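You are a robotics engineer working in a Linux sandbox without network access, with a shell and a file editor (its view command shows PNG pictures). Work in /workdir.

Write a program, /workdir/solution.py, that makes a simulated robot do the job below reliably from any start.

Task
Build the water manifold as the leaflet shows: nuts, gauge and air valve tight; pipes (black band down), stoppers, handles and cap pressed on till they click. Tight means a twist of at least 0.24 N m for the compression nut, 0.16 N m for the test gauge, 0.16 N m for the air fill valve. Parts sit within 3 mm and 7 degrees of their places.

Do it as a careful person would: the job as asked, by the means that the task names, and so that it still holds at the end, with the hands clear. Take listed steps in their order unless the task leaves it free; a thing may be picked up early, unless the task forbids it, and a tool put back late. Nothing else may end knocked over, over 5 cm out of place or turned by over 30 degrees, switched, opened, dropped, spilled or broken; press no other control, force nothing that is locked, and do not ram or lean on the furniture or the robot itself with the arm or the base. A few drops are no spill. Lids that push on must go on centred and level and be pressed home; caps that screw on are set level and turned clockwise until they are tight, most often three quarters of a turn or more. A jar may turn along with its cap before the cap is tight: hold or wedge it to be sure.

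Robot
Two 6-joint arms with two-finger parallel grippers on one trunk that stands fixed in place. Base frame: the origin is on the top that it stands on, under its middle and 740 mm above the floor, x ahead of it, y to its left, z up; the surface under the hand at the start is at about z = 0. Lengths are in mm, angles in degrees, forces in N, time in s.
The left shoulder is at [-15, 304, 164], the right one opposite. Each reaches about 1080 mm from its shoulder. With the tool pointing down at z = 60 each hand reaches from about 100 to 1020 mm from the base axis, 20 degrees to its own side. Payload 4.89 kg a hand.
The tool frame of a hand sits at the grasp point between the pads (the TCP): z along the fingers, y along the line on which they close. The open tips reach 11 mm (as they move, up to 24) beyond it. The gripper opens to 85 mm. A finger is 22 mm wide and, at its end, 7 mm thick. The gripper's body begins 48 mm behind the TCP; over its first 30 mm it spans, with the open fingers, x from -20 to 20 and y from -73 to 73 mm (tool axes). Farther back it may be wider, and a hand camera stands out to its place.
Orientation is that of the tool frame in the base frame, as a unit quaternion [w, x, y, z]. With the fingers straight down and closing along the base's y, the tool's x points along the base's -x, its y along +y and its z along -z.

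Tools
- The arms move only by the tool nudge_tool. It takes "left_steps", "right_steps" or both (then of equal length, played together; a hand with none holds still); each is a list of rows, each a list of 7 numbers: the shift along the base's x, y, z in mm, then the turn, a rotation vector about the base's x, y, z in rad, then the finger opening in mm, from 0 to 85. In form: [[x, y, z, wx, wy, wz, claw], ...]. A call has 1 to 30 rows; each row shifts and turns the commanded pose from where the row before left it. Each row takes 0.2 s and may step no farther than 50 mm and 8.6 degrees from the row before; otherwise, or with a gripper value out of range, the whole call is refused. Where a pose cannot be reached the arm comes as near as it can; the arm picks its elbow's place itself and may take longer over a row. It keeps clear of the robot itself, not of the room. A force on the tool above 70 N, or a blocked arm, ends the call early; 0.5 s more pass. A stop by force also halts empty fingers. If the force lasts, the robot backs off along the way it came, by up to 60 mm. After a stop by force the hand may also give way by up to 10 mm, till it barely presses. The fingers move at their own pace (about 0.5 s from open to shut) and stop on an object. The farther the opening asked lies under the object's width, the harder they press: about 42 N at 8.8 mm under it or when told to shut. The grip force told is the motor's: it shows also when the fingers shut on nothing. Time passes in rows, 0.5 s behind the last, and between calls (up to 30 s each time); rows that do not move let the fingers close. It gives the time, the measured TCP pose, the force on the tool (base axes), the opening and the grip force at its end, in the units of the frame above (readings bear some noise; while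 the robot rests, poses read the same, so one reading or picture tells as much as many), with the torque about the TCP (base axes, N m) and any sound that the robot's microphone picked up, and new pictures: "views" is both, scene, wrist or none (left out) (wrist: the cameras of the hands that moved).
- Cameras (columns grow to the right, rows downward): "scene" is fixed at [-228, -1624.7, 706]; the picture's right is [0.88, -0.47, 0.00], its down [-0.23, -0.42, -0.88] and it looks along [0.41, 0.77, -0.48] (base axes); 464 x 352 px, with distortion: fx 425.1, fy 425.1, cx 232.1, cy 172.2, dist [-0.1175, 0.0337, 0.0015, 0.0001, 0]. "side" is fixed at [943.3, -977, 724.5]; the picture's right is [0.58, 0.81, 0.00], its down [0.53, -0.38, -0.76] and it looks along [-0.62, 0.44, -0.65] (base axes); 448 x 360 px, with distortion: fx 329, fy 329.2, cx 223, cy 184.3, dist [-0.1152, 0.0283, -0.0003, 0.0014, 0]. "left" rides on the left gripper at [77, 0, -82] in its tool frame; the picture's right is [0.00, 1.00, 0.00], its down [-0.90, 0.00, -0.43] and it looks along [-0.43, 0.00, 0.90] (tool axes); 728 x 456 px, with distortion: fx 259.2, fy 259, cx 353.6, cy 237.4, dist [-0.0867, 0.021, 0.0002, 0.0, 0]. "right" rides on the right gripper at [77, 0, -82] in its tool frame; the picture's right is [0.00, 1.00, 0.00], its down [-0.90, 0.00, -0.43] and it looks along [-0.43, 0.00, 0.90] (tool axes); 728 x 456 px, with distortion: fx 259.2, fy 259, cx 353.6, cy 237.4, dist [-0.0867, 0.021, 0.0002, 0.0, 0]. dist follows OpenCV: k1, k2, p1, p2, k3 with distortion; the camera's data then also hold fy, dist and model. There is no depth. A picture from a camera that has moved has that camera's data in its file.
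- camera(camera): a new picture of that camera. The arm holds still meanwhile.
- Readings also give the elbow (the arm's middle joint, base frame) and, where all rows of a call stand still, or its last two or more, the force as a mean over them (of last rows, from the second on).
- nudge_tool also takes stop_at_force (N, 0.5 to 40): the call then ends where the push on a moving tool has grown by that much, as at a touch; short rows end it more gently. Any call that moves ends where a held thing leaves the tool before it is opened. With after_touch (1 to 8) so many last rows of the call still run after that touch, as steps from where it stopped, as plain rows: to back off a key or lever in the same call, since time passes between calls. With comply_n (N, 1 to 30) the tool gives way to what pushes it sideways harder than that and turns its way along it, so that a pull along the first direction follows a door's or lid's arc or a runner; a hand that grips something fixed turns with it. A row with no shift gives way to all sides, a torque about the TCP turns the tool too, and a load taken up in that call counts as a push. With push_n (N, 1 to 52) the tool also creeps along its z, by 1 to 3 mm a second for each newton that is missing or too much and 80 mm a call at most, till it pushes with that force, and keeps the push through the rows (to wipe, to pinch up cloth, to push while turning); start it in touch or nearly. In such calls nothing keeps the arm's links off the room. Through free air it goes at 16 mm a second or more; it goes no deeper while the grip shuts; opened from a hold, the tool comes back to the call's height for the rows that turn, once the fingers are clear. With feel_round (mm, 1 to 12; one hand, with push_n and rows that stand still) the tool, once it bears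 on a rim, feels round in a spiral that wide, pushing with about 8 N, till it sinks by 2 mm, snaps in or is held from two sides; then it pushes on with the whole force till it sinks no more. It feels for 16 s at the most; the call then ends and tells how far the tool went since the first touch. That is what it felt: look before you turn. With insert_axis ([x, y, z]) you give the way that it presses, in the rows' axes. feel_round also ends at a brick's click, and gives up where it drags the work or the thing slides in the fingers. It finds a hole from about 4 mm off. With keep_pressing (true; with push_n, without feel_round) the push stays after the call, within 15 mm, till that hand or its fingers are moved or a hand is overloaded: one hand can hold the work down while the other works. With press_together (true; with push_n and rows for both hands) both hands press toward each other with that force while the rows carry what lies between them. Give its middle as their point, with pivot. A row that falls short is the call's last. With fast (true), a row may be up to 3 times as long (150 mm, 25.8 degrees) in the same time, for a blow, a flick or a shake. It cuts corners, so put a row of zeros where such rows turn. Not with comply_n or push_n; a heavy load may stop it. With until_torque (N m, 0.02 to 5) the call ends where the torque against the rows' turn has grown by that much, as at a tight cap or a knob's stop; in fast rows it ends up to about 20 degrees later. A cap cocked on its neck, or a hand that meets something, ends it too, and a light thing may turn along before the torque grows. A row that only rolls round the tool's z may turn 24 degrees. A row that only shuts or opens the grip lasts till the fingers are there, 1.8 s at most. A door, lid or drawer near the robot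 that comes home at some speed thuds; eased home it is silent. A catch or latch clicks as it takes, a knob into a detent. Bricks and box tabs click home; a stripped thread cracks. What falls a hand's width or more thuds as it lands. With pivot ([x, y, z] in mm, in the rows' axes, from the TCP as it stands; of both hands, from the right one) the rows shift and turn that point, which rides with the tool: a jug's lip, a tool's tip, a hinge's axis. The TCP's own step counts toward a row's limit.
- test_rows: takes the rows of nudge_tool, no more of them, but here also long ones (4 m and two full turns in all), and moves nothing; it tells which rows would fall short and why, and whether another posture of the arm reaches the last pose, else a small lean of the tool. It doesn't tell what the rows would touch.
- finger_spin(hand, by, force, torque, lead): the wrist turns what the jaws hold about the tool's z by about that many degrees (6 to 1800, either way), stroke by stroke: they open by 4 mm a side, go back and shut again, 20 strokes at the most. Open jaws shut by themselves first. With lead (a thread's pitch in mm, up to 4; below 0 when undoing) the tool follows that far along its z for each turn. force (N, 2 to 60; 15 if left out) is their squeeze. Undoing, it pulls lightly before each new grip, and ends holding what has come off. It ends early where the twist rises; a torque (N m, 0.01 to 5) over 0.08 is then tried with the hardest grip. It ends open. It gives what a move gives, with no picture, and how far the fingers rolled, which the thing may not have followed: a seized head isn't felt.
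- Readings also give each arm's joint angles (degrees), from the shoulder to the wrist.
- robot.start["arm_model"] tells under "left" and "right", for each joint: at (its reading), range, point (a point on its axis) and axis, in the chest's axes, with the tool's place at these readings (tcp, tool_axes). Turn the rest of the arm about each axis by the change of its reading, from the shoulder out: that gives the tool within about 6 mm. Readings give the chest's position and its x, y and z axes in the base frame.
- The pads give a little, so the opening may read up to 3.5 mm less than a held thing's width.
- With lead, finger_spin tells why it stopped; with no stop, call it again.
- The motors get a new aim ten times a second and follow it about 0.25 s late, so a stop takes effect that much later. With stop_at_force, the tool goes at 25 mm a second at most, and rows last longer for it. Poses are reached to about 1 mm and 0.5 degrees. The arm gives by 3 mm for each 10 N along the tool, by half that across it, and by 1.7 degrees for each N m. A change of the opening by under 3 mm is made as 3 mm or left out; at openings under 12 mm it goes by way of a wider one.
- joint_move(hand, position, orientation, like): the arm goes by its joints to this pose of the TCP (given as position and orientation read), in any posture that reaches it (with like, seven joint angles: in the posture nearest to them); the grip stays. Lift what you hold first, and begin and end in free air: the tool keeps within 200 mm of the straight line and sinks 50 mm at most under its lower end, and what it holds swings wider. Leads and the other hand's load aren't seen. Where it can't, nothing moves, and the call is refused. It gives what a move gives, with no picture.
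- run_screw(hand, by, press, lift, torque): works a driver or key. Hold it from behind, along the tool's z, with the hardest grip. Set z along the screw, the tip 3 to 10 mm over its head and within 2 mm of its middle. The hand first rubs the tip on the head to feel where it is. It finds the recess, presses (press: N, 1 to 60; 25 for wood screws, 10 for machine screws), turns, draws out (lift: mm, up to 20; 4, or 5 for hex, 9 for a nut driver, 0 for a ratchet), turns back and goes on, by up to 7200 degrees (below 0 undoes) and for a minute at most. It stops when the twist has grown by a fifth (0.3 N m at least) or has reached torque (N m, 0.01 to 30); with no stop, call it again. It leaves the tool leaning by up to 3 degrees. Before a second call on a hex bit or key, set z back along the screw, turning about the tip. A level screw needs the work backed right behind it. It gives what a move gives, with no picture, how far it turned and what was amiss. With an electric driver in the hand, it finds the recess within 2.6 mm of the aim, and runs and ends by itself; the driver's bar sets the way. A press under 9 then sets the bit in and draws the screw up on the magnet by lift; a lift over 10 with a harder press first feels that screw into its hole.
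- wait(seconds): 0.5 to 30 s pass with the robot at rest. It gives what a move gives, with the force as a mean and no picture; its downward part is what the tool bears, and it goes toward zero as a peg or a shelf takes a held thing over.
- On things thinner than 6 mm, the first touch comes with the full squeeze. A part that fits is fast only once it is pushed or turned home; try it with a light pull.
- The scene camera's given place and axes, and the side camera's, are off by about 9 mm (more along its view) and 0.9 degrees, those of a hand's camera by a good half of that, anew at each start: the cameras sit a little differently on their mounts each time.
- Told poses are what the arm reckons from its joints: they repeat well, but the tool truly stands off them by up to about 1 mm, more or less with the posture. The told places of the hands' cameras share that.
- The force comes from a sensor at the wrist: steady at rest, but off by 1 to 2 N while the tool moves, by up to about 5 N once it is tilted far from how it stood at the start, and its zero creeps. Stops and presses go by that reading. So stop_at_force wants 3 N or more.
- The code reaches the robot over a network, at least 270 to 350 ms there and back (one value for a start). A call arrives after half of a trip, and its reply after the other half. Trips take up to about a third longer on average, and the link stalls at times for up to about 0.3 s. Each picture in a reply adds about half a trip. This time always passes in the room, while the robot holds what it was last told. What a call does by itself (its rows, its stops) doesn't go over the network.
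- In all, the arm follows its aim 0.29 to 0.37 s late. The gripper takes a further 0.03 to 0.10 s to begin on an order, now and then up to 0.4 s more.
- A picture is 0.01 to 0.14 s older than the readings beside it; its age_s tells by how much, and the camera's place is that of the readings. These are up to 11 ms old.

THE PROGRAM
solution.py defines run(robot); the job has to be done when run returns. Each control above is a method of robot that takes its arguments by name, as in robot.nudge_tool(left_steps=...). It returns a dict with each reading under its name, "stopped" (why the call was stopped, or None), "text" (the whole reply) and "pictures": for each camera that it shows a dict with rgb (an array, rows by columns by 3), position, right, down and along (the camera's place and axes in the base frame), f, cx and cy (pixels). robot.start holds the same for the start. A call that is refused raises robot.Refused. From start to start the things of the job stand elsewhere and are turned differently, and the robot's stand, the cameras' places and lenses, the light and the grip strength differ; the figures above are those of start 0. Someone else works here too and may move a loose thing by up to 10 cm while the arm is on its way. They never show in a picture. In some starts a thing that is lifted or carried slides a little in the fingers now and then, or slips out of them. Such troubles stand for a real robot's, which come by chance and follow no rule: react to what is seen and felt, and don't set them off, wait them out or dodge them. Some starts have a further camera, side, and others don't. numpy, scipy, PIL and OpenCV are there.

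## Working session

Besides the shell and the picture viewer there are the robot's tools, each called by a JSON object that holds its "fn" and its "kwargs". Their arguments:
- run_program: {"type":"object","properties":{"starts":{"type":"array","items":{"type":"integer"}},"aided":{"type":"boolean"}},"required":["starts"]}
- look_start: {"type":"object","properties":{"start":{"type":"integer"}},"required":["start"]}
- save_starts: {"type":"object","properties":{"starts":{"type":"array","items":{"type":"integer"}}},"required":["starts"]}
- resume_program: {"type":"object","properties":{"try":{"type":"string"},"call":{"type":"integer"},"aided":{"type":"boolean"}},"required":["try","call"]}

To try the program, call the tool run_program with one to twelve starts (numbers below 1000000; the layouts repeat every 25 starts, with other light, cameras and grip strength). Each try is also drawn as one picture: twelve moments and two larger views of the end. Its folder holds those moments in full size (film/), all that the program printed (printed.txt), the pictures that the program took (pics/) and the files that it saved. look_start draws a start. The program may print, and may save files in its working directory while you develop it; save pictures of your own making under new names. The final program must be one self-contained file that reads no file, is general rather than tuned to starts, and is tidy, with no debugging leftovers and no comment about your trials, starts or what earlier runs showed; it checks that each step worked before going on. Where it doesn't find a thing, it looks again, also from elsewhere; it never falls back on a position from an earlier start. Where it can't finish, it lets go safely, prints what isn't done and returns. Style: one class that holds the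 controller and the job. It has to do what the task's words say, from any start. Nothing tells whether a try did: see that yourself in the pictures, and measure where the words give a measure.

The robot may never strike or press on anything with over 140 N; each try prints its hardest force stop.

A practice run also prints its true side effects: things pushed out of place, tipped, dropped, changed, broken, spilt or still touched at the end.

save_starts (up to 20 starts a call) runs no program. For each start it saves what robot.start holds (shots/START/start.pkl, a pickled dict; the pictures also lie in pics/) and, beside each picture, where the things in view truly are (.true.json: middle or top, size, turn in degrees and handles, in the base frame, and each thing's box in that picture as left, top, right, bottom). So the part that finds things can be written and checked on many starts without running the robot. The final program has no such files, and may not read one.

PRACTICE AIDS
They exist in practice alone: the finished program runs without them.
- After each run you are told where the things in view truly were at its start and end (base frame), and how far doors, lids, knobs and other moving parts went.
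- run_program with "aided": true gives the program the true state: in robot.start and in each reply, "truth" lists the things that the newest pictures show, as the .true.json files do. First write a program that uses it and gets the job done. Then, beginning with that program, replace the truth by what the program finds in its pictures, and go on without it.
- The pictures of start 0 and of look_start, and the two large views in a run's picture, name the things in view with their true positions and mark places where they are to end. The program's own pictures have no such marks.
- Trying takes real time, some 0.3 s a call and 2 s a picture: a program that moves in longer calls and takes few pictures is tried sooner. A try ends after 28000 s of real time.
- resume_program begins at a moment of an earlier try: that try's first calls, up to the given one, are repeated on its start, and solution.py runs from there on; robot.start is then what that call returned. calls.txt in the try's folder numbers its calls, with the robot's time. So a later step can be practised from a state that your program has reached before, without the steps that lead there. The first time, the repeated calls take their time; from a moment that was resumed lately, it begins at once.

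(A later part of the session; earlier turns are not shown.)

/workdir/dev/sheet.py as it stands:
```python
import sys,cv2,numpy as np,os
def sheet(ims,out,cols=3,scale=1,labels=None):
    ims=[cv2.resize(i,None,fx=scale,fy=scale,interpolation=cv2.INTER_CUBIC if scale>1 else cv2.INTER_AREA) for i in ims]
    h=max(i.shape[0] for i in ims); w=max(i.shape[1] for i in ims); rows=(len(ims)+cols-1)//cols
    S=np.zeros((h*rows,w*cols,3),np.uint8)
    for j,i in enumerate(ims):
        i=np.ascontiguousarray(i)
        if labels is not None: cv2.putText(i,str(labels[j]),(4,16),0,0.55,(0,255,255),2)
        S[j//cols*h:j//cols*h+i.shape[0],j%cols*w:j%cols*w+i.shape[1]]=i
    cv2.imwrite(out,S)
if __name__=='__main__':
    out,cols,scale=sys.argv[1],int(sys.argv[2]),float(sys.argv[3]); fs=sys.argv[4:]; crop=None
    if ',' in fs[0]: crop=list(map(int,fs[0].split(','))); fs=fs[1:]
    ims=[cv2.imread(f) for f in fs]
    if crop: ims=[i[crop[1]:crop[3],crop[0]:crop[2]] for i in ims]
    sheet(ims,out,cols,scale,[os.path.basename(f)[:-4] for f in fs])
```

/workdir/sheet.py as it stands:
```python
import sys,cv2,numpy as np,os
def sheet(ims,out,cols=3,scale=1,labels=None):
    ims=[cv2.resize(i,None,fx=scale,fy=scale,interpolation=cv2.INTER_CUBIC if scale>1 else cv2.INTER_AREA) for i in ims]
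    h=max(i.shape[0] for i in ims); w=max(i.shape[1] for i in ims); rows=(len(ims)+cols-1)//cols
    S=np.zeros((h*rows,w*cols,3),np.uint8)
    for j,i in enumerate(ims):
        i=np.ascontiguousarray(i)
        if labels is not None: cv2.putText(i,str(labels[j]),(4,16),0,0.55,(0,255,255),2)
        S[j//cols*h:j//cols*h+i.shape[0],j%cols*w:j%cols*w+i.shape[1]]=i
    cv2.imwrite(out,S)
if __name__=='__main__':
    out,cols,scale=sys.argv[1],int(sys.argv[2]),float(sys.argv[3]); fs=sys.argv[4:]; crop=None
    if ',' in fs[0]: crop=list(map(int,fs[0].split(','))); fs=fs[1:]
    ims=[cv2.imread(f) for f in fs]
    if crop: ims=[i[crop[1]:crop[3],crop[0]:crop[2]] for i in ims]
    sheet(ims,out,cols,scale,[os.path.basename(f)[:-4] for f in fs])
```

```bash
cd /workdir; for s in 51 76; do echo "=== $s"; tail -n +8 runs/007_start$s/log.txt | cut -c1-520; done
```

```text
=== 51
  2.7000e-01  6.0000e-02  1.1400e+00] 0.72833717
11  18.0 [293.8, -26.2, 200.6] F [0.0, 0.3, -0.2] T [-0.04, 0.0, 0.0] g 85.3 0.1 (5.6s) 
12  23.0 [358.5, -414.5, 200.1] F [0.5, 0.1, -0.2] T [-0.02, 0.08, 0.0] g 75.2 0.0 (12.5s) 
13  24.5 [357.6, -412.6, 120.4] F [0.0, 0.2, 0.3] T [-0.03, -0.01, 0.01] g 75.2 0.0 (4.0s) 
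   locate gauge [0.35 0.13 0.04] 0.81
15  26.5 [358.4, -413.7, 40.1] F [0.2, -0.3, 0.2] T [0.04, 0.03, 0.01] g 75.2 0.0 (2.7s) 
16 grip 28.8 [358.0, -413.6, 39.9] F [0.0, -0.6, 0.0] T [0.08, -0.03, 0.0] g 50.8 73.2 (4.6s) 
   held [-0.4  0.  39.9]
17  30.6 [357.8, -413.9, 199.6] F [-0.3, -0.2, -1.4] T [0.03, -0.04, -0.01] g 50.8 73.7 (4.4s) 
18  33.1 [289.5, -125.7, 200.5] F [0.0, 0.1, -0.9] T [0.0, 0.0, 0.0] g 50.8 73.3 (6.5s) 
19  34.7 [289.7, -125.6, 106.1] F [0.1, 0.3, -0.7] T [-0.04, 0.02, 0.01] g 50.8 72.9 (3.6s) 
20  35.9 [288.9, -125.1, 105.9] F [0.4, 0.3, -0.8] T [-0.03, 0.07, 0.01] g 50.8 73.5 (2.6s) 
22 feel 42.4 [289.1, -125.5, 98.9] F [0.3, -1.1, 1.1] T [0.06, 0.04, 0.01] g 50.8 72.6 (15.8s) the right tool went since the first touch: [-0.1, -0.4, -0.1] | stopped in row 1 (right hand): it sank and bears again, or is held from two sides; the commanded pose is now the measured one
24  98.3 [285.8, -126.1, 96.7] F [-0.1, 0.3, -0.7] T [-0.03, 0.01, 0.0] g 74.3 0.0 (122.0s) fingers rolled: 720.0 | strokes: 6
26  138.3 [285.5, -125.8, 95.9] F [0.0, 0.0, -0.1] T [0.01, 0.01, 0.0] g 74.3 0.1 (84.4s) fingers rolled: 345.0 | strokes: 5 | stopped: the twist at the wrist rose to the torque asked for
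=== 76
  2.3000e-01  1.0000e-02 -5.6000e-01] 0.72948426
11  16.6 [295.2, -25.8, 200.6] F [-0.3, 0.0, -0.6] T [0.0, -0.03, -0.03] g 85.2 0.1 (5.5s) 
12  21.5 [477.3, 170.5, 199.9] F [-0.4, 0.1, 0.1] T [-0.01, -0.08, 0.02] g 34.8 0.1 (14.3s) 
13  22.8 [476.4, 170.6, 132.7] F [-0.1, -0.2, 0.6] T [0.02, -0.03, 0.0] g 34.8 0.0 (2.7s) 
   locate pipe [-0.82  1.59 -5.25] 0.4
15  24.5 [479.4, 176.1, 74.5] F [-1.2, -4.9, 46.6] T [1.96, 0.25, 0.12] g 35.2 3.8 (4.4s) 
16 grip 25.8 [479.0, 176.2, 71.9] F [-0.1, 2.4, 42.2] T [-0.06, 0.16, -0.01] g 14.8 60.7 (4.3s) 
   held [ 3.6  0.  63.8]
17  27.4 [476.4, 172.1, 194.5] F [-0.5, -0.2, -0.4] T [0.04, -0.07, 0.0] g 14.8 60.5 (5.2s) 
18  29.7 [292.4, 11.0, 215.2] F [0.1, 0.2, 0.0] T [0.0, 0.01, 0.0] g 14.8 60.4 (7.3s) 
19  30.9 [293.2, 10.7, 151.9] F [-0.3, 0.3, 0.1] T [-0.03, -0.01, -0.01] g 14.8 60.8 (4.1s) 
21 feel 42.3 [291.7, 10.0, 132.3] F [-0.6, 0.0, 0.8] T [-0.03, -0.05, 0.0] g 14.8 60.7 (35.0s) the right tool went since the first touch: [-1.2, -0.9, -1.1] | heard: snap | stopped in row 1 (right hand): it sank and bears again, or is held from two sides; the commanded pose is now the measured one
   truth white pex pipe [290.0, 10.0, 113.0] -90.0 0
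23 grip 44.0 [291.7, 10.0, 132.2] F [-0.7, 0.1, 0.0] T [0.0, -0.09, -0.01] g 29.6 0.0 (3.6s) 
24  45.5 [291.4, 9.7, 222.2] F [-0.9, 0.3, 0.0] T [-0.04, -0.12, -0.01] g 29.6 0.1 (2.6s) 
26  50.4 [417.0, 48.9, 202.9] F [0.0, -2.0, 0.5] T [0.15, 0.06, 0.17] g 33.6 0.0 (7.5s) right hand out of reach, approached as far as the arm can: row 18 (row 18: joint 6 at its end (1 is at the shoulder); short by 7.0 mm and 8.0 degrees)
27  51.5 [418.0, 48.3, 200.9] F [-0.2, -1.5, 0.6] T [0.1, 0.03, 0.12] g 33.6 0.1 (2.4s) right hand out of reach, approached as far as the arm can: row 1 (row 1: joint 6 at its end (1 is at the shoulder); short by 28.0 mm and 6.0 degrees)
   locate stopper [0.3  1.65 0.46] 0.74
29  53.0 [419.6, 47.2, 197.2] F [0.1, -1.6, 0.5] T [0.12, 0.08, 0.14] g 33.6 0.1 (2.1s) right hand out of reach, approached as far as the arm can: row 1 (row 1: joint 6 at its end (1 is at the shoulder); short by 40.0 mm and 6.0 degrees)
30 grip 54.5 [419.5, 47.1, 197.1] F [0.4, -1.6, 0.4] T [0.13, 0.08, 0.15] g 0.0 49.3 (2.5s) 
   held [-75.1   0.  178.5]
32  56.8 [419.8, 47.3, 396.8] F [-0.2, -1.6, 0.3] T [0.13, 0.01, 0.11] g 0.0 49.3 (3.8s) 
33  57.9 [420.0, 45.8, 396.0] F [-0.2, -1.2, 0.9] T [0.07, 0.06, 0.09] g 0.0 49.4 (2.6s) right hand out of reach, approached as far as the arm can: row 1 (row 1: joint 6 at its end (1 is at the shoulder); short by 13.0 mm and 8.0 degrees)
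34  59.6 [420.4, 46.1, 259.6] F [-0.4, -1.4, 0.6] T [0.09, 0.02, 0.11] g 0.0 48.8 (3.2s) 
35  60.7 [420.0, 43.9, 259.5] F [-0.2, -1.4, 0.5] T [0.12, 0.05, 0.11] g 0.0 48.5 (2.2s) right hand out of reach, approached as far as the arm can: row 1 (row 1: joint 6 at its end (1 is at the shoulder); short by 12.0 mm and 8.0 degrees)
36  61.8 [420.6, 40.8, 260.0] F [0.2, -1.7, 0.8] T [0.15, 0.11, 0.15] g 0.0 48.9 (2.4s) right hand out of reach, approached as far as the arm can: row 1 (row 1: joint 6 at its end (1 is at the shoulder); short by 12.0 mm and 7.0 degrees)
37  62.8 [420.9, 38.0, 260.1] F [0.1, -1.5, 0.4] T [0.12, 0.08, 0.11] g 0.0 48.7 (2.3s) right hand out of reach, approached as far as the arm can: row 1 (row 1: joint 6 at its end (1 is at the shoulder); short by 12.0 mm and 7.0 degrees)
38  63.9 [421.6, 35.0, 259.9] F [0.4, -1.3, 0.2] T [0.1, 0.08, 0.13] g 0.0 48.7 (2.7s) right hand out of reach, approached as far as the arm can: row 1 (row 1: joint 6 at its end (1 is at the shoulder); short by 12.0 mm and 7.0 degrees)
39  65.0 [421.2, 32.4, 259.6] F [-0.3, -1.5, 0.4] T [0.12, 0.01, 0.1] g 0.0 48.8 (2.2s) right hand out of reach, approached as far as the arm can: row 1 (row 1: joint 6 at its end (1 is at the shoulder); short by 11.0 mm and 7.0 degrees)
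   truth pipe stopper [160.0, 71.0, 11.0] 48.0 90
   truth pipe stopper [135.0, 276.0, 11.0] 22.0 90
   truth pipe stopper [454.0, 63.0, 11.0] 18.0 90
41 feel 78.3 [421.4, 32.7, 180.3] F [0.2, -1.4, 0.7] T [0.09, 0.09, 0.14] g 0.0 49.1 (25.1s) 
   truth pipe stopper [160.0, 71.0, 11.0] 48.0 90
   truth pipe stopper [135.0, 276.0, 11.0] 22.0 90
   truth pipe stopper [454.0, 63.0, 11.0] 18.0 90
43 grip 80.0 [421.4, 32.7, 180.3] F [0.1, -1.8, 0.8] T [0.13, 0.08, 0.17] g 34.0 0.0 (2.6s) 
44  81.3 [428.1, 8.6, 238.3] F [-0.1, -1.2, 0.1] T [0.1, 0.01, 0.08] g 34.0 0.1 (2.1s) 
   truth pipe stopper [160.0, 71.0, 11.0] 48.0 90
   truth pipe stopper [135.0, 276.0, 11.0] 22.0 90
   truth pipe stopper [454.0, 63.0, 11.0] 18.0 90
46  86.1 [288.2, 10.6, 259.9] F [-0.3, 0.1, -0.2] T [0.0, -0.05, -0.01] g 34.0 0.0 (7.4s) 
47  87.7 [289.7, 11.0, 225.0] F [-0.6, 0.4, 0.4] T [-0.05, -0.08, 0.02] g 0.0 49.0 (3.9s) 
48  88.8 [289.8, 11.2, 203.5] F [-0.6, 0.1, 0.5] T [-0.01, -0.1, 0.01] g 0.0 48.5 (2.3s) 
49 push 91.3 [290.1, 11.5, 181.1] F [-6.7, -7.0, 49.5] T [-0.11, 0.12, 0.01] g 0.0 50.5 (7.5s) 
51  93.0 [289.7, 11.0, 210.9] F [-0.2, 0.3, -0.1] T [-0.06, -0.04, 0.0] g 0.0 49.3 (4.4s) 
   truth pipe stopper [160.0, 71.0, 11.0] 48.0 90
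   truth pipe stopper [135.0, 276.0, 11.0] 22.0 90
   truth pipe stopper [454.0, 63.0, 11.0] 18.0 90
```

```bash
cd /workdir; for s in 101 126; do echo "=== $s"; tail -n +8 runs/007_start$s/log.txt | cut -c1-420; done
```

```text
=== 101
 -1.6000e-01 -1.4000e-01  4.0000e-02] 0.6475255
11  17.6 [294.1, -25.2, 200.6] F [0.5, -0.4, -0.3] T [0.04, 0.07, -0.01] g 85.2 0.1 (5.6s) head pan, tilt: [-7.8, 63.8]
12  20.1 [418.9, 11.8, 200.2] F [-2.1, 1.6, 2.1] T [-0.15, -0.03, -0.12] g 55.9 0.0 (7.7s) head pan, tilt: [-7.8, 63.8]
13  21.7 [420.3, 11.5, 79.6] F [-1.8, 1.4, 1.8] T [-0.12, 0.0, -0.09] g 55.9 0.0 (4.0s) head pan, tilt: [-7.8, 63.8]
   locate handle [ 1.5   1.25 -0.17] 0.5
15  23.7 [420.7, 14.0, 25.6] F [-1.6, 1.5, 2.2] T [-0.12, 0.05, -0.12] g 55.9 0.0 (4.8s) head pan, tilt: [-7.8, 63.8]
16 grip 25.3 [420.8, 14.1, 25.6] F [-1.9, 1.4, 1.7] T [-0.12, -0.02, -0.09] g 0.0 40.6 (3.6s) head pan, tilt: [-7.8, 63.8]
   held [ 5.2  0.  31.5]
18  27.8 [420.2, 13.7, 225.4] F [-1.6, 1.1, 1.8] T [-0.1, 0.01, -0.08] g 0.0 40.8 (4.2s) head pan, tilt: [-7.8, 63.8]
19  29.1 [420.5, 14.0, 200.5] F [-1.7, 1.2, 2.1] T [-0.1, 0.04, -0.07] g 0.0 41.1 (2.4s) head pan, tilt: [-7.8, 63.8]
20  32.9 [423.8, -88.3, 200.0] F [-1.2, -1.2, -0.9] T [0.23, -0.1, -0.02] g 0.0 40.5 (8.1s) head pan, tilt: [-7.8, 63.8]
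21  34.7 [423.2, -88.6, 32.7] F [-0.9, -0.9, -0.1] T [0.11, -0.08, 0.0] g 0.0 41.0 (3.5s) head pan, tilt: [-7.8, 63.8]
23  37.6 [422.8, -88.2, 25.4] F [-0.7, -1.2, 0.2] T [0.22, -0.08, 0.01] g 0.0 40.9 (4.5s) head pan, tilt: [-7.8, 63.8] | stopped in row 7 (right hand): the force on the tool changed by as much as was asked; the commanded pose now lies on the row's line, as far along as the tool got
24 grip 39.2 [422.7, -88.4, 25.4] F [-1.3, -1.1, -1.1] T [0.22, -0.11, -0.03] g 54.0 0.2 (2.6s) head pan, tilt: [-7.8, 63.8]
25  40.6 [422.8, -88.3, 85.7] F [-1.1, -1.2, -0.4] T [0.18, -0.09, -0.03] g 54.0 0.0 (2.2s) head pan, tilt: [-7.8, 63.8]
   truth red valve handle [374.0, 48.0, 7.0] -137.0 90
27  42.8 [423.0, -88.6, 199.4] F [-1.3, -1.7, -1.2] T [0.31, -0.1, -0.04] g 54.0 0.2 (2.8s) head pan, tilt: [-7.8, 63.8]
28  46.2 [419.2, -69.1, 199.8] F [0.3, -0.1, 0.0] T [0.02, 0.05, -0.01] g 30.0 0.0 (5.6s) head pan, tilt: [-7.8, 63.8]
29  47.8 [419.4, -70.5, 81.6] F [0.5, -0.3, 0.1] T [0.04, 0.06, 0.0] g 30.0 0.1 (3.1s) head pan, tilt: [-7.8, 63.8]
   locate handle [-0.03 -0.08  0.01] 0.0
31  49.8 [419.8, -69.8, 26.8] F [0.7, 0.2, 0.1] T [-0.03, 0.1, 0.01] g 30.0 0.1 (2.6s) head pan, tilt: [-7.8, 63.8]
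32 grip 51.2 [419.6, -69.8, 26.4] F [0.6, 0.2, 0.0] T [-0.03, 0.09, 0.0] g 0.0 43.0 (2.4s) head pan, tilt: [-7.8, 63.8]
   held [ 0.1  0.  26.4]
33  53.0 [419.8, -70.2, 200.0] F [0.5, 0.2, -0.6] T [-0.03, 0.08, -0.01] g 0.0 42.9 (4.0s) head pan, tilt: [-7.8, 63.8]
34  56.1 [245.6, 77.2, 200.0] F [0.4, 0.3, -0.2] T [-0.03, 0.05, -0.01] g 0.0 43.2 (5.8s) head pan, tilt: [-7.8, 63.8]
35  57.7 [245.7, 77.6, 89.1] F [0.5, 0.0, 0.2] T [-0.01, 0.07, 0.02] g 0.0 42.2 (3.1s) head pan, tilt: [-7.8, 63.8]
36  58.9 [246.6, 76.2, 89.1] F [0.3, 0.3, 0.2] T [-0.05, 0.04, 0.01] g 0.0 43.6 (3.0s) head pan, tilt: [-7.8, 63.8]
37  60.2 [245.5, 76.5, 89.0] F [0.5, 0.0, -0.3] T [0.0, 0.08, 0.0] g 0.0 42.5 (2.3s) head pan, tilt: [-7.8, 63.8]
38  61.4 [245.8, 77.5, 89.0] F [0.6, -0.2, 0.4] T [0.03, 0.09, -0.01] g 0.0 43.1 (2.2s) head pan, tilt: [-7.8, 63.8]
   truth red valve handle [374.0, 48.0, 7.0] -137.0 90
40 feel 79.9 [246.2, 77.4, 83.5] F [0.3, 2.0, 8.0] T [0.04, 0.06, 0.0] g 0.0 43.0 (45.5s) the right tool went since the first touch: [0.2, -0.2, 0.0] | head pan, tilt: [-7.8, 63.8]
   truth red valve handle [374.0, 48.0, 7.0] -137.0 90
42 grip 82.5 [246.2, 77.3, 83.5] F [0.6, -0.2, 0.0] T [0.03, 0.07, 0.0] g 25.9 0.0 (5.1s) head pan, tilt: [-7.8, 63.8]
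43  83.7 [245.9, 76.3, 120.3] F [0.1, 0.2, -0.7] T [-0.03, 0.03, -0.01] g 25.9 0.1 (2.1s) head pan, tilt: [-7.8, 63.8]
44  84.9 [246.0, 76.2, 117.1] F [-0.1, -0.1, -0.6] T [0.0, -0.03, -0.01] g 0.0 45.2 (2.2s) head pan, tilt: [-7.8, 63.8]
45  86.2 [245.7, 77.1, 95.6] F [0.3, 0.1, 0.0] T [-0.01, 0.04, 0.01] g 0.0 44.4 (2.9s) head pan, tilt: [-7.8, 63.8]
46 push 88.8 [245.9, 76.8, 83.4] F [-7.1, -11.9, 50.6] T [-0.33, 0.27, -0.02] g 0.0 45.8 (6.4s) head pan, tilt: [-7.8, 63.8]
48  90.7 [245.6, 77.1, 112.7] F [0.1, 0.0, -0.7] T [0.01, 0.02, -0.03] g 0.0 44.9 (3.8s) head pan, tilt: [-7.8, 63.8]
   truth red valve handle [374.0, 48.0, 7.0] -137.0 90
=== 126
 -9.0000e-02  3.7000e-01  1.3000e-01] 0.7157379
11  17.9 [294.4, -26.3, 200.9] F [0.2, 0.1, -0.3] T [-0.01, 0.04, 0.02] g 85.1 0.0 (3.2s) 
12  21.0 [221.0, 75.5, 199.4] F [0.1, -0.4, -0.5] T [0.06, 0.03, 0.01] g 40.3 0.1 (5.2s) right hand out of reach, approached as far as the arm can: row 10 (row 10: joint 6 at its end (1 is at the shoulder); short by 12.0 mm and 8.0 degrees)
13  22.2 [219.1, 77.5, 198.3] F [0.2, -0.5, -0.1] T [0.05, 0.03, 0.02] g 40.3 0.1 (2.0s) right hand out of reach, approached as far as the arm can: row 1 (row 1: joint 6 at its end (1 is at the shoulder); short by 14.0 mm and 7.0 degrees)
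   locate valve [ 1.45  0.84 -1.48] 0.76
15  24.1 [217.0, 79.6, 196.0] F [-0.2, -0.5, 1.0] T [0.08, -0.01, 0.01] g 40.3 0.1 (2.5s) right hand out of reach, approached as far as the arm can: row 1 (row 1: joint 6 at its end (1 is at the shoulder); short by 21.0 mm and 8.0 degrees)
16 grip 25.5 [217.0, 79.6, 196.1] F [-0.2, -0.6, 1.1] T [0.09, -0.01, 0.02] g 0.0 41.2 (3.0s) 
   held [ 43.6   0.  184.8]
17  27.5 [216.7, 78.9, 376.3] F [-0.4, -1.1, -0.3] T [0.14, -0.04, -0.01] g 0.0 40.9 (3.6s) 
[[-0.96 -0.29  0.04]
 [-0.29  0.96 -0.01]
 [-0.04 -0.02 -1.  ]]
18  29.3 [217.8, 79.2, 200.5] F [-0.3, -0.1, 0.3] T [0.02, -0.05, 0.01] g 0.0 41.2 (3.1s) 
19  30.5 [217.7, 79.1, 200.6] F [-0.3, 0.0, 0.3] T [0.01, -0.06, 0.01] g 0.0 41.2 (2.7s) right hand out of reach, approached as far as the arm can: row 1 (row 1: joint 6 at its end (1 is at the shoulder); short by 14.0 mm and 8.0 degrees)
20  31.8 [216.7, 80.0, 199.5] F [0.0, -0.3, 0.5] T [0.03, 0.01, 0.02] g 0.0 40.9 (2.2s) right hand out of reach, approached as far as the arm can: row 1 (row 1: joint 6 at its end (1 is at the shoulder); short by 14.0 mm and 8.0 degrees)
21  34.0 [216.8, 79.6, 192.4] F [-0.1, -0.6, 0.5] T [0.09, -0.02, 0.0] g 0.0 40.3 (3.6s) 
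22 grip 35.4 [216.8, 79.6, 192.4] F [-0.3, -0.7, 0.6] T [0.1, -0.03, 0.0] g 35.8 0.0 (2.2s) 
23  36.8 [216.8, 79.6, 252.8] F [-0.1, 0.1, -0.2] T [0.0, 0.0, 0.03] g 35.8 0.1 (2.6s) 
24  38.8 [218.3, 97.0, 234.5] F [0.1, -0.6, 0.1] T [0.09, 0.04, 0.04] g 40.0 0.1 (3.1s) right hand out of reach, approached as far as the arm can: row 5 (row 5: the arm would meet the other arm; short by 2.0 mm and 3.0 degrees)
25  40.0 [218.5, 96.9, 234.7] F [0.4, -0.5, 0.6] T [0.09, 0.1, 0.03] g 40.0 0.1 (2.0s) right hand out of reach, approached as far as the arm can: row 1 (row 1: the arm would meet the other arm; short by 16.0 mm and 8.0 degrees)
   locate valve [1.06 2.29 2.49] 0.22
27  41.8 [218.8, 97.0, 233.8] F [-0.1, -0.6, 0.0] T [0.1, -0.02, 0.04] g 40.0 0.0 (2.2s) right hand out of reach, approached as far as the arm can: row 1 (row 1: the arm would meet the other arm; short by 22.0 mm and 8.0 degrees)
28 grip 43.3 [218.6, 97.0, 233.8] F [0.0, 0.0, 0.1] T [0.03, 0.03, 0.02] g 0.0 46.5 (3.0s) 
   held [-23.7   0.  216.8]
30  45.0 [218.7, 97.0, 233.8] F [0.0, -0.2, 0.0] T [0.06, 0.02, 0.03] g 0.0 46.1 (2.3s) right hand out of reach, approached as far as the arm can: row 1 (row 1: the arm would meet the other arm; short by 40.0 mm and 0.0 degrees)
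31  46.6 [218.4, 96.7, 129.8] F [0.7, 0.0, 0.5] T [0.04, 0.15, 0.01] g 0.0 46.5 (2.8s) 
32  48.6 [348.1, -58.9, 129.8] F [-0.1, 0.1, -0.4] T [0.0, -0.02, 0.02] g 0.0 47.0 (3.9s) right hand out of reach, approached as far as the arm can: row 5 (row 5: joint 6 at its end (1 is at the shoulder); short by 16.0 mm and 3.0 degrees)
33  49.8 [349.1, -58.5, 128.7] F [0.1, -0.1, -0.6] T [0.03, -0.01, 0.05] g 0.0 46.6 (2.8s) right hand out of reach, approached as far as the arm can: row 1 (row 1: joint 6 at its end (1 is at the shoulder); short by 40.0 mm and 7.0 degrees)
35  52.8 [349.9, -58.7, 120.0] F [0.4, -0.3, 0.0] T [0.03, 0.03, 0.04] g 0.0 46.9 (4.4s) 
36 grip 54.4 [349.6, -58.6, 119.9] F [0.2, -0.3, 0.1] T [0.03, 0.0, 0.03] g 38.1 0.2 (2.6s) 
37  55.8 [349.5, -58.8, 180.3] F [0.1, 0.2, -0.7] T [0.03, 0.01, 0.02] g 38.1 0.0 (2.7s) 
39  57.5 [349.9, -58.5, 200.5] F [0.2, 0.4, -0.8] T [-0.01, 0.02, 0.06] g 38.1 0.0 (2.3s) 
40  59.4 [348.7, -57.6, 200.3] F [0.0, 0.2, -0.7] T [0.0, -0.02, 0.02] g 40.6 0.2 (2.9s) right hand out of reach, approached as far as the arm can: row 1 (row 1: joint 6 at its end (1 is at the shoulder); short by 3.0 mm and 8.0 degrees)
41  60.6 [348.0, -55.5, 199.6] F [-0.2, 0.0, -0.5] T [0.01, -0.02, 0.02] g 40.6 0.0 (2.7s) right hand out of reach, approached as far as the arm can: row 1 (row 1: joint 6 at its end (1 is at the shoulder); short by 6.0 mm and 8.0 degrees)
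   locate valve [-1.68  1.21 -1.06] 0.16
43  62.4 [347.2, -54.5, 198.2] F [0.4, -0.1, -0.9] T [0.04, 0.07, 0.06] g 40.6 0.1 (2.4s) right hand out of reach, approached as far as the arm can: row 1 (row 1: joint 6 at its end (1 is at the shoulder); short by 8.0 mm and 8.0 degrees)
44 grip 63.8 [347.2, -54.5, 198.2] F [0.4, 0.0, -1.1] T [0.05, 0.07, 0.06] g 0.0 34.6 (2.3s) 
   held [-23.7   0.  218.7]
45  65.0 [347.2, -54.6, 200.3] F [0.5, 0.6, -1.1] T [-0.02, 0.05, 0.06] g 0.0 35.0 (2.1s) 
46  66.2 [346.3, -52.2, 201.1] F [0.5, -0.2, -1.0] T [0.06, 0.08, 0.05] g 0.0 34.9 (3.0s) right hand out of reach, approached as far as the arm can: row 1 (row 1: joint 6 at its end (1 is at the shoulder); short by 9.0 mm and 8.0 degrees)
47  67.5 [345.7, -50.5, 200.9] F [0.1, -0.4, -0.6] T [0.06, 0.01, 0.03] g 0.0 35.3 (2.4s) right hand out of reach, approached as far as the arm can: row 1 (row 1: joint 6 at its end (1 is at the shoulder); short by 9.0 mm and 8.0 degrees)
48  68.7 [345.0, -49.1, 200.9] F [-0.1, 0.0, -1.2] T [0.04, -0.01, 0.02] g 0.0 35.7 (2.6s) right hand out of reach, approached as far as the arm can: row 1 (row 1: joint 6 at its end (1 is at the shoulder); short by 8.0 mm and 8.0 degrees)
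49  69.9 [344.9, -47.1, 200.9] F [-0.1, 0.2, -0.1] T [-0.02, -0.03, 0.03] g 0.0 35.0 (2.4s) right hand out of reach, approached as far as the arm can: row 1 (row 1: joint 6 at its end (1 is at the shoulder); short by 8.0 mm and 8.0 degrees)
50  71.1 [343.4, -45.0, 200.9] F [0.0, -0.2, -0.5] T [0.05, -0.02, 0.01] g 0.0 35.6 (2.4s) right hand out of reach, approached as far as the arm can: row 1 (row 1: joint 6 at its end (1 is at the shoulder); short by 8.0 mm and 8.0 degrees)
52 feel 84.7 [332.7, -14.3, 128.0] F [-0.4, 0.0, 0.6] T [-0.04, -0.09, 0.02] g 0.0 35.0 (25.3s) 
54  87.8 [332.7, -14.3, 128.0] F [-0.4, 0.0, 0.3] T [-0.01, -0.08, 0.01] g 0.0 35.2 (4.8s) fingers rolled: 0.0 | strokes: 0 | stopped: the jaws are shut, and hold nothing
56  90.9 [332.7, -14.3, 128.0] F [-0.6, 0.0, 0.3] T [-0.01, -0.1, 0.0] g 0.0 35.0 (5.0s) fingers rolled: 0.0 | strokes: 0 | stopped: the jaws are shut, and hold nothing
58  94.0 [332.7, -14.3, 128.0] F [-0.4, 0.1, 0.3] T [-0.03, -0.07, 0.01] g 0.0 35.3 (5.1s) fingers rolled: 0.0 | strokes: 0 | stopped: the jaws are shut, and hold nothing
60  96.0 [332.7, -14.5, 208.3] F [0.2, -0.2, -0.8] T [0.08, 0.01, 0.05] g 35.8 0.0 (3.0s) 
62  97.9 [324.8, -0.3, 207.3] F [0.1, 0.2, -0.7] T [0.0, 0.01, 0.03] g 30.1 0.0 (2.8s) right hand out of reach, approached as far as the arm can: row 2 (row 2: joint 6 at its end (1 is at the shoulder); short by 12.0 mm and 8.0 degrees)
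63  99.1 [323.9, 1.8, 207.5] F [0.0, -0.6, -0.4] T [0.07, -0.01, 0.04] g 30.1 0.1 (2.3s) right hand out of reach, approached as far as the arm can: row 1 (row 1: joint 6 at its end (1 is at the shoulder); short by 13.0 mm and 8.0 degrees)
   locate cap [ 1.15  1.34 -0.21] 0.84
65  100.9 [323.1, 4.0, 206.4] F [0.1, -0.1, -0.3] T [0.04, 0.01, 0.02] g 30.1 0.0 (2.4s) right hand out of reach, approached as far as the arm can: row 1 (row 1: joint 6 at its end (1 is at the shoulder); short by 15.0 mm and 8.0 degrees)
66 grip 102.4 [323.1, 4.0, 206.4] F [0.3, -0.1, -0.3] T [0.03, 0.05, 0.04] g 0.0 46.5 (2.8s) 
   held [ -4.    0.  294.5]
67  103.6 [323.1, 3.9, 200.7] F [-0.5, -0.2, -0.5] T [0.04, -0.05, 0.02] g 0.0 46.5 (2.7s) 
68  104.8 [322.5, 5.7, 201.5] F [-0.2, -0.3, -0.6] T [0.09, -0.02, 0.02] g 0.0 46.4 (2.4s) right hand out of reach, approached as far as the arm can: row 1 (row 1: joint 6 at its end (1 is at the shoulder); short by 11.0 mm and 8.0 degrees)
69  106.0 [321.8, 6.7, 201.3] F [0.0, -0.3, -0.4] T [0.08, -0.01, 0.03] g 0.0 46.2 (2.4s) right hand out of reach, approached as far as the arm can: row 1 (row 1: joint 6 at its end (1 is at the shoulder); short by 11.0 mm and 8.0 degrees)
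70  107.2 [320.8, 8.9, 201.4] F [0.4, -0.6, -0.3] T [0.08, 0.03, 0.04] g 0.0 46.9 (2.5s) right hand out of reach, approached as far as the arm can: row 1 (row 1: joint 6 at its end (1 is at the shoulder); short by 6.0 mm and 8.0 degrees)
71  108.4 [319.9, 10.1, 201.3] F [0.0, 0.1, -0.4] T [0.02, -0.03, 0.03] g 0.0 46.8 (2.7s) right hand out of reach, approached as far as the arm can: row 1 (row 1: joint 6 at its end (1 is at the shoulder); short by 5.0 mm and 8.0 degrees)
72  109.7 [320.2, 11.0, 201.4] F [-0.2, 0.0, -0.7] T [0.03, -0.02, 0.03] g 0.0 45.7 (2.8s) right hand out of reach, approached as far as the arm can: row 1 (row 1: joint 6 at its end (1 is at the shoulder); short by 6.0 mm and 8.0 degrees)
74 feel 123.2 [307.7, 39.8, 127.9] F [-0.2, -0.5, -0.1] T [0.08, -0.04, 0.0] g 0.0 46.6 (23.4s) 
76 grip 125.2 [307.7, 39.8, 127.9] F [-0.4, -0.4, 0.0] T [0.07, -0.07, 0.0] g 28.2 0.1 (2.7s) 
77  126.7 [307.6, 39.6, 178.3] F [0.1, 0.0, -1.0] T [0.04, 0.05, 0.04] g 28.2 0.0 (2.4s) 
```

```bash
cd /workdir; cat dev/geo.py dev/vis.py dev/parts.py; ls runs/007_start101 runs/007_start101/pics runs/006_start0/pics; cat runs/006_start0/solution.py
```

```text
import numpy as np, cv2, pickle
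from scipy.spatial.transform import Rotation as Rot
from scipy.optimize import least_squares
class Cam:
    def __init__(s,p,corr=np.zeros(6)):
        s.p=p; s.rgb=p['rgb']; R=np.array([p['right'],p['down'],p['along']]).T
        u,_,vt=np.linalg.svd(R); s.R0=u@vt; s.t0=np.array(p['position'],float)
        s.K=np.array([[p['f'],0,p['cx']],[0,p['fy'],p['cy']],[0,0,1]]); s.D=np.array(p['dist'],float); s.set(corr)
    def set(s,c):
        s.R=s.R0@Rot.from_rotvec(c[3:6]).as_matrix(); s.t=s.t0+s.R0@c[:3]; return s
    def proj(s,X):
        c=(np.asarray(X,float)-s.t)@s.R; x=c[...,0]/c[...,2]; y=c[...,1]/c[...,2]; r2=x*x+y*y; k1,k2,p1,p2,k3=s.D
        g=1+r2*(k1+r2*(k2+r2*k3))
        return np.stack([s.K[0,0]*(x*g+2*p1*x*y+p2*(r2+2*x*x))+s.K[0,2],s.K[1,1]*(y*g+p1*(r2+2*y*y)+2*p2*x*y)+s.K[1,2]],-1)
    def rays(s,uv):
        n=cv2.undistortPointsIter(np.asarray(uv,float).reshape(-1,1,2),s.K,s.D,None,None,(3,30,1e-9)).reshape(-1,2)
        d=np.c_[n,np.ones(len(n))]@s.R.T; return d/np.linalg.norm(d,axis=1,keepdims=True)
    def on(s,uv,z):
        d=s.rays(uv); return s.t+d*((z-s.t[2])/d[:,2])[:,None]
    def ortho(s,o,ex,ey,w,h):
        i,j=np.meshgrid(np.arange(w),np.arange(h)); X=np.array(o)+i[...,None]*np.array(ex)+j[...,None]*np.array(ey)
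        uv=s.proj(X).astype(np.float32); return cv2.remap(s.rgb,uv[...,0],uv[...,1],cv2.INTER_CUBIC)
def tri(cams,uvs):
    A=np.zeros((3,3)); b=np.zeros(3)
    for c,uv in zip(cams,uvs):
        d=c.rays([uv])[0]; M=np.eye(3)-np.outer(d,d); A+=M; b+=M@c.t
    return np.linalg.solve(A,b)
import numpy as np, cv2, pickle
from types import SimpleNamespace as NS
from scipy.spatial import ConvexHull
from scipy.spatial.transform import Rotation as Rot
from geo import Cam
def circle(r,n=32,x=0,y=0,a0=0):
    a=a0+np.arange(n)*2*np.pi/n; return np.c_[x+r*np.cos(a),y+r*np.sin(a)]
def rect(x0,x1,y0,y1): return np.array([[x0,y0],[x1,y0],[x1,y1],[x0,y1]],float)
def layers(*ls): return np.vstack([np.c_[o,np.full(len(o),z)] for o,z in ls])
def prism(o,z0,z1): return layers((o,z0),(o,z1))
def cyl(r,z0,z1,x=0,y=0,n=32): return prism(circle(r,n,x,y),z0,z1)
def box(x0,x1,y0,y1,z0,z1): return prism(rect(x0,x1,y0,y1),z0,z1)
def cbox(x0,x1,y0,y1,z0,z1,c):
    return np.vstack([box(x0,x1,y0+c,y1-c,z0+c,z1-c),box(x0+c,x1-c,y0,y1,z0+c,z1-c),box(x0+c,x1-c,y0+c,y1-c,z0,z1)])
def shape(solids):
    E=[];planes=[]
    for k,v in enumerate(solids):
        h=ConvexHull(v); eq=h.equations; planes.append(np.unique(np.round(eq,5),axis=0))
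        for f,(tri,nb) in enumerate(zip(h.simplices,h.neighbors)):
            for i,g in enumerate(nb):
                c=eq[f,:3]@eq[g,:3]
                if g>f and c<0.9999: a,b=np.delete(tri,i); E.append([*v[a],*v[b],*eq[f,:3],*eq[g,:3],c<0.93,k])
    E=np.array(E); return NS(solids=solids,planes=planes,a=E[:,:3],b=E[:,3:6],n1=E[:,6:9],n2=E[:,9:12],sharp=E[:,12]>0,owner=E[:,13].astype(int))
def hidden(m,P,eye):
    d=eye-P; out=np.zeros(len(P),bool)
    for pl in m.planes:
        s=P@pl[:,:3].T+pl[:,3]+0.05; v=d@pl[:,:3].T; v[abs(v)<1e-9]=1e-9; t=-s/v
        out|=np.where(v<0,t,0).max(1).clip(0)<np.where(v>0,t,1).min(1)
    return out
def outline(m,eye,step):
    f1=np.sum(m.n1*(eye-m.a),1)>0; f2=np.sum(m.n2*(eye-m.a),1)>0
    k=np.flatnonzero((f1^f2)|(m.sharp&f1)); L=np.linalg.norm(m.b[k]-m.a[k],axis=1); cum=np.cumsum(L)
    s=np.arange(step/2,cum[-1],step); i=np.searchsorted(cum,s); e=k[i]; T=(m.b[e]-m.a[e])/L[i,None]
    P=m.b[e]-T*(cum[i]-s)[:,None]; ok=~hidden(m,P,eye); return P[ok],T[ok],m.owner[e][ok]
def pose(p,yaw=0,R=None):
    M=np.eye(4); M[:3,:3]=Rot.from_euler('z',yaw,degrees=True).as_matrix()@(np.eye(3) if R is None else R); M[:3,3]=p; return M
def ap(M,P): return P@M[:3,:3].T+M[:3,3]
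def edges(c,uv,nrm,w):
    if not hasattr(c,'img'): c.img=cv2.GaussianBlur(np.log(c.rgb.astype(np.float32)+25),(0,0),0.6)
    o=np.arange(-w-1,w+1.01,0.5); tan=nrm[:,::-1]*[1,-1]; prof=0
    for a in (-1,0,1):
        q=(uv[:,None]+nrm[:,None]*o[None,:,None]+a*tan[:,None]).astype(np.float32)
        prof=prof+cv2.remap(c.img,q[...,0],q[...,1],cv2.INTER_LINEAR)/3
    g=np.linalg.norm(prof[:,2:]-prof[:,:-2],axis=2); o=o[1:-1]
    peak=(g[:,1:-1]>=g[:,2:])&(g[:,1:-1]>g[:,:-2])
    sc=np.where(peak,np.sqrt(g[:,1:-1])*np.exp(-0.5*(o[1:-1]/(0.7*w))**2),0); j=sc.argmax(1)+1; i=np.arange(len(j))
    a,b,d=g[i,j-1],g[i,j],g[i,j+1]
    return o[j]+0.25*(a-d)/np.minimum(a-2*b+d,-1e-6)*(sc.max(1)>0),np.clip((b-0.04)/0.16,0,1)*(sc.max(1)>0)
def fit(cams,m,place,x,sig,widths=(6,4,2.5,1.5,1.5),step=2.,mask=None):
    """place(x,k) sets camera k and returns the model's pose"""
    x=np.array(x,float); x0=x.copy(); sig=np.array(sig,float)
    for w in widths:
        obs=[]
        for k,c in enumerate(cams):
            M=place(x,k); P,T,own=outline(m,ap(np.linalg.inv(M),c.t),step); X=ap(M,P)
            uv=c.proj(X); t=c.proj(ap(M,P+0.1*T))-uv; t/=np.linalg.norm(t,axis=1,keepdims=True)+1e-9; n=t[:,::-1]*[1,-1]
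            ok=(uv[:,0]>8)&(uv[:,0]<720)&(uv[:,1]>8)&(uv[:,1]<(mask or 275))&((X-c.t)@c.R[:,2]>20)
            if ok.sum()==0: obs.append(None); continue
            d,wt=edges(c,uv[ok],n[ok],w); obs.append((P[ok],n[ok],uv[ok]+n[ok]*d[:,None],wt,own[ok]))
        def res(x): return np.concatenate([np.sum((cams[k].proj(ap(M,o[0]))-o[2])*o[1],1) for k,o in enumerate(obs) if o for M in [place(x,k)]])
        wt=np.concatenate([o[3] for o in obs if o]); r=res(x)
        J=np.array([(res(x+e)-r)/1e-2 for e in np.eye(len(x))*1e-2]).T; dx=np.zeros(len(x))
        for _ in range(5):
            W=wt/(1+((r+J@dx)/(0.3*w))**2)
            dx=-np.linalg.solve(J.T@(J*W[:,None])+np.diag(1/sig**2),J.T@(W*r)+(x-x0)/sig**2)
        x+=dx
    r=res(x); return x,np.mean(wt*(abs(r)<0.7)),obs
def draw(c,m,M,scale=3,pad=12,step=0.7):
    P,T,own=outline(m,ap(np.linalg.inv(M),c.t),step); uv=c.proj(ap(M,P))
    lo=np.clip(uv.min(0)-pad,0,[700,430]).astype(int); hi=np.clip(uv.max(0)+pad,0,[728,456]).astype(int)
    im=cv2.resize(c.rgb[lo[1]:hi[1],lo[0]:hi[0],::-1],None,fx=scale,fy=scale,interpolation=cv2.INTER_CUBIC)
    for p in ((uv-lo+.5)*scale-.5): cv2.circle(im,(int(round(p[0])),int(round(p[1]))),0 if scale<5 else 1,(255,255,0),-1)
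    return im
from vis import *
def manifold():
    S=[box(-170,170,-57.5,57.5,0,18.2),cbox(-152,152,-3.5,28.5,18.2,51,3)]
    for x in (-65,0,65):
        S+=[cyl(11.5,51,68,x,12.5),layers((circle(5.25,32,x,12.5),68),(circle(5.25,32,x,12.5),82),(circle(3.7,32,x,12.5),84)),cbox(x-12,x+12,-43.4,-3.5,18.2,45.2,2.8),
            layers((rect(x-4.75,x+4.75,-34.85,-30.15),45.2),(rect(x-4.75,x+4.75,-34.85,-30.15),56.7),(rect(x-4.75,x+4.75,-33.65,-31.35),58.2))]
    S+=[cyl(6.35,51,63,-130,12.5),cyl(6.35,51,62,135,12.5)]
    for x in (-100,100): S+=[box(x-6,x+6,-5,30,18.2,52.7),box(x-6,x+6,-19.3,44.3,18.2,20)]
    return shape(S)
def ex(poly): return np.array([[x,y,z] for x,z in poly for y in (-7,7)],float)
SH=dict(manifold=manifold(),ring=shape([cyl(10.7,0,9.4),cyl(8.9,9.4,9.5)]),nut=shape([cyl(16.7,0,21.7),cyl(8.9,21.7,21.8)]),cap=shape([cyl(7.5,0,14.2)]),
 gauge=shape([cyl(12.5,0,21.5),cyl(25.4,21.5,37.5),cyl(25.9,37.5,43.3),cyl(23.1,43.3,43.4)]),pipe=shape([cyl(7.5,0,90),cyl(5.7,90,90.1)]),
 stopper=shape([layers((circle(3.5),0),(circle(5),1.5),(circle(5),14)),cyl(10.1,14,27)]),
 handle=shape([ex([(-5.5,0),(5.5,0),(5.5,15.2),(-5.5,15.2)])]+[ex([(s*5.5,0),(s*12,0),(s*21,5),(s*21,19.3),(s*5.5,15.2)]) for s in(-1,1)]),
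 valve=shape([prism(circle(13.3,6,a0=np.pi/6),0,16.8),layers((circle(10),16.8),(circle(3.1),20)),cyl(3.1,20,41.3)]))
LIE=Rot.from_euler('x',90,degrees=True).as_matrix()
def tip(g): return np.sqrt(57.15**2-(g/2-6.5)**2)-32.5
runs/006_start0/pics:
000_left.json
000_left.png
000_right.json
000_right.png
000_scene.json
000_scene.png
000_side.json
000_side.png
003_left.json
003_left.png
007_right.json
007_right.png
010_right.json
010_right.png
012_right.json
012_right.png
015_right.json
015_right.png
019_left.json
019_left.png
021_left.json
021_left.png

runs/007_start101:
calls.txt
film
film.png
loc14_handle.png
loc30_handle.png
log.txt
pics
printed.txt
shots.pkl
solution.py

runs/007_start101/pics:
000_left.json
000_left.png
000_right.json
000_right.png
000_scene.json
000_scene.png
000_side.json
000_side.png
005_right.json
005_right.png
007_right.json
007_right.png
010_right.json
010_right.png
012_right.json
012_right.png
017_right.json
017_right.png
021_right.json
021_right.png
028_right.json
028_right.png
033_right.json
033_right.png
038_right.json
038_right.png
049_right.json
049_right.png
052_right.json
052_right.png
059_right.json
059_right.png
062_right.json
062_right.png
import sys; sys.path.insert(0,'/workdir/dev')
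from rob import *
def run(robot):
    print('t0',time.time())
    b=Rob(robot,'left'); b.by([0,0,400-b.pos()[2]]); b.go([380,300,400],down(0,10)); b.shot()
    b.h='right'; b.by([0,0,400-b.pos()[2]]); b.go([380,-300,400],down(0,10)); b.shot()
    b.go([330,-750,280]); b.shot(); b.go([360,-430,280]); b.shot(); b.go([330,-150,280]); b.shot()
    b.go([400,-430,350])
    b.h='left'; b.go([330,60,280]); b.shot(); b.go([360,330,280]); b.shot()
    if abs(robot.start['right_position'][0]-542.1)<1:
        b.go([380,250,340],down(0)); b.go([380,130,330],down(-90,-55))
        b.h='right'
        for yaw,g in ((0,85),(0,31),(45,31),(90,31),(90,85),(90,0),(90,39),(135,31),(-45,31),(-90,31)):
            b.go([380,-40,250],down(yaw),gap=g,hold=2); b.shot('left')
    print('t1',time.time())
```

```bash
cd /workdir; python3 -c "
import pickle,json
s=pickle.load(open('shots/1/start.pkl','rb'))
print(s.keys()); print(json.dumps(s['arm_model'])[:3000])
"; python3 sheet.py tmp/a.png 2 1 runs/006_start0/pics/*_right.png | tail -1
```

```text
dict_keys(['stopped', 'text', 'clock', 'left_position', 'left_orientation', 'left_contact_force', 'left_torque', 'left_finger_gap', 'left_gripper_force', 'left_joint angles', 'left_elbow', 'right_position', 'right_orientation', 'right_contact_force', 'right_torque', 'right_finger_gap', 'right_gripper_force', 'right_joint angles', 'right_elbow', 'chest position', 'chest axes', 'pictures', 'arm_model'])
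{"left": {"at": [-13.32, 7.51, 0.0, 90.94, 98.51, 90.0, -13.2], "range": [[-170.0, 170.0], [-95.0, 112.0], [0.0, 0.0], [2.0, 164.0], [-66.0, 273.0], [-170.0, 170.0], [-175.0, 175.0]], "point": [[60.0, 420.0, 0.0], [91.8, 285.7, 0.0], [91.8, 285.7, 0.0], [115.7, 426.0, 421.4], [493.0, 515.3, 363.8], [522.2, 391.7, 363.8], [619.7, 414.8, 263.9]], "axis": [[0.0, 0.0, -1.0], [-0.2304, 0.9731, 0.0], [0.0, 0.0, 0.0], [-0.2304, 0.9731, 0.0], [0.2304, -0.9731, 0.0], [0.9731, 0.2304, 0.001], [-0.001, -0.0002, 1.0]], "slides": [false, false, false, false, false, false, false], "tcp": [619.8, 414.8, 121.8], "tool_axes": [[-1.0, -0.0021, -0.001], [-0.0021, 1.0, 0.0002], [0.001, 0.0002, -1.0]]}, "right": {"at": [15.85, 6.93, 0.0, 91.45, 98.41, 89.96, 15.86], "range": [[-170.0, 170.0], [-95.0, 112.0], [0.0, 0.0], [2.0, 164.0], [-66.0, 273.0], [-170.0, 170.0], [-175.0, 175.0]], "point": [[60.0, -420.0, 0.0], [22.3, -287.2, 0.0], [22.3, -287.2, 0.0], [107.4, -399.3, 421.9], [480.5, -293.4, 364.8], [445.8, -171.2, 364.8], [542.0, -143.8, 264.8]], "axis": [[0.0, 0.0, 1.0], [-0.2731, 0.962, 0.0], [0.0, 0.0, 0.0], [-0.2731, 0.962, 0.0], [0.2731, -0.962, 0.0], [-0.962, -0.2731, -0.0005], [0.0003, 0.0007, -1.0]], "slides": [false, false, false, false, false, false, false], "tcp": [542.1, -143.7, 122.8], "tool_axes": [[-1.0, 0.0002, -0.0003], [0.0002, 1.0, 0.0007], [0.0003, 0.0007, -1.0]]}}
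```

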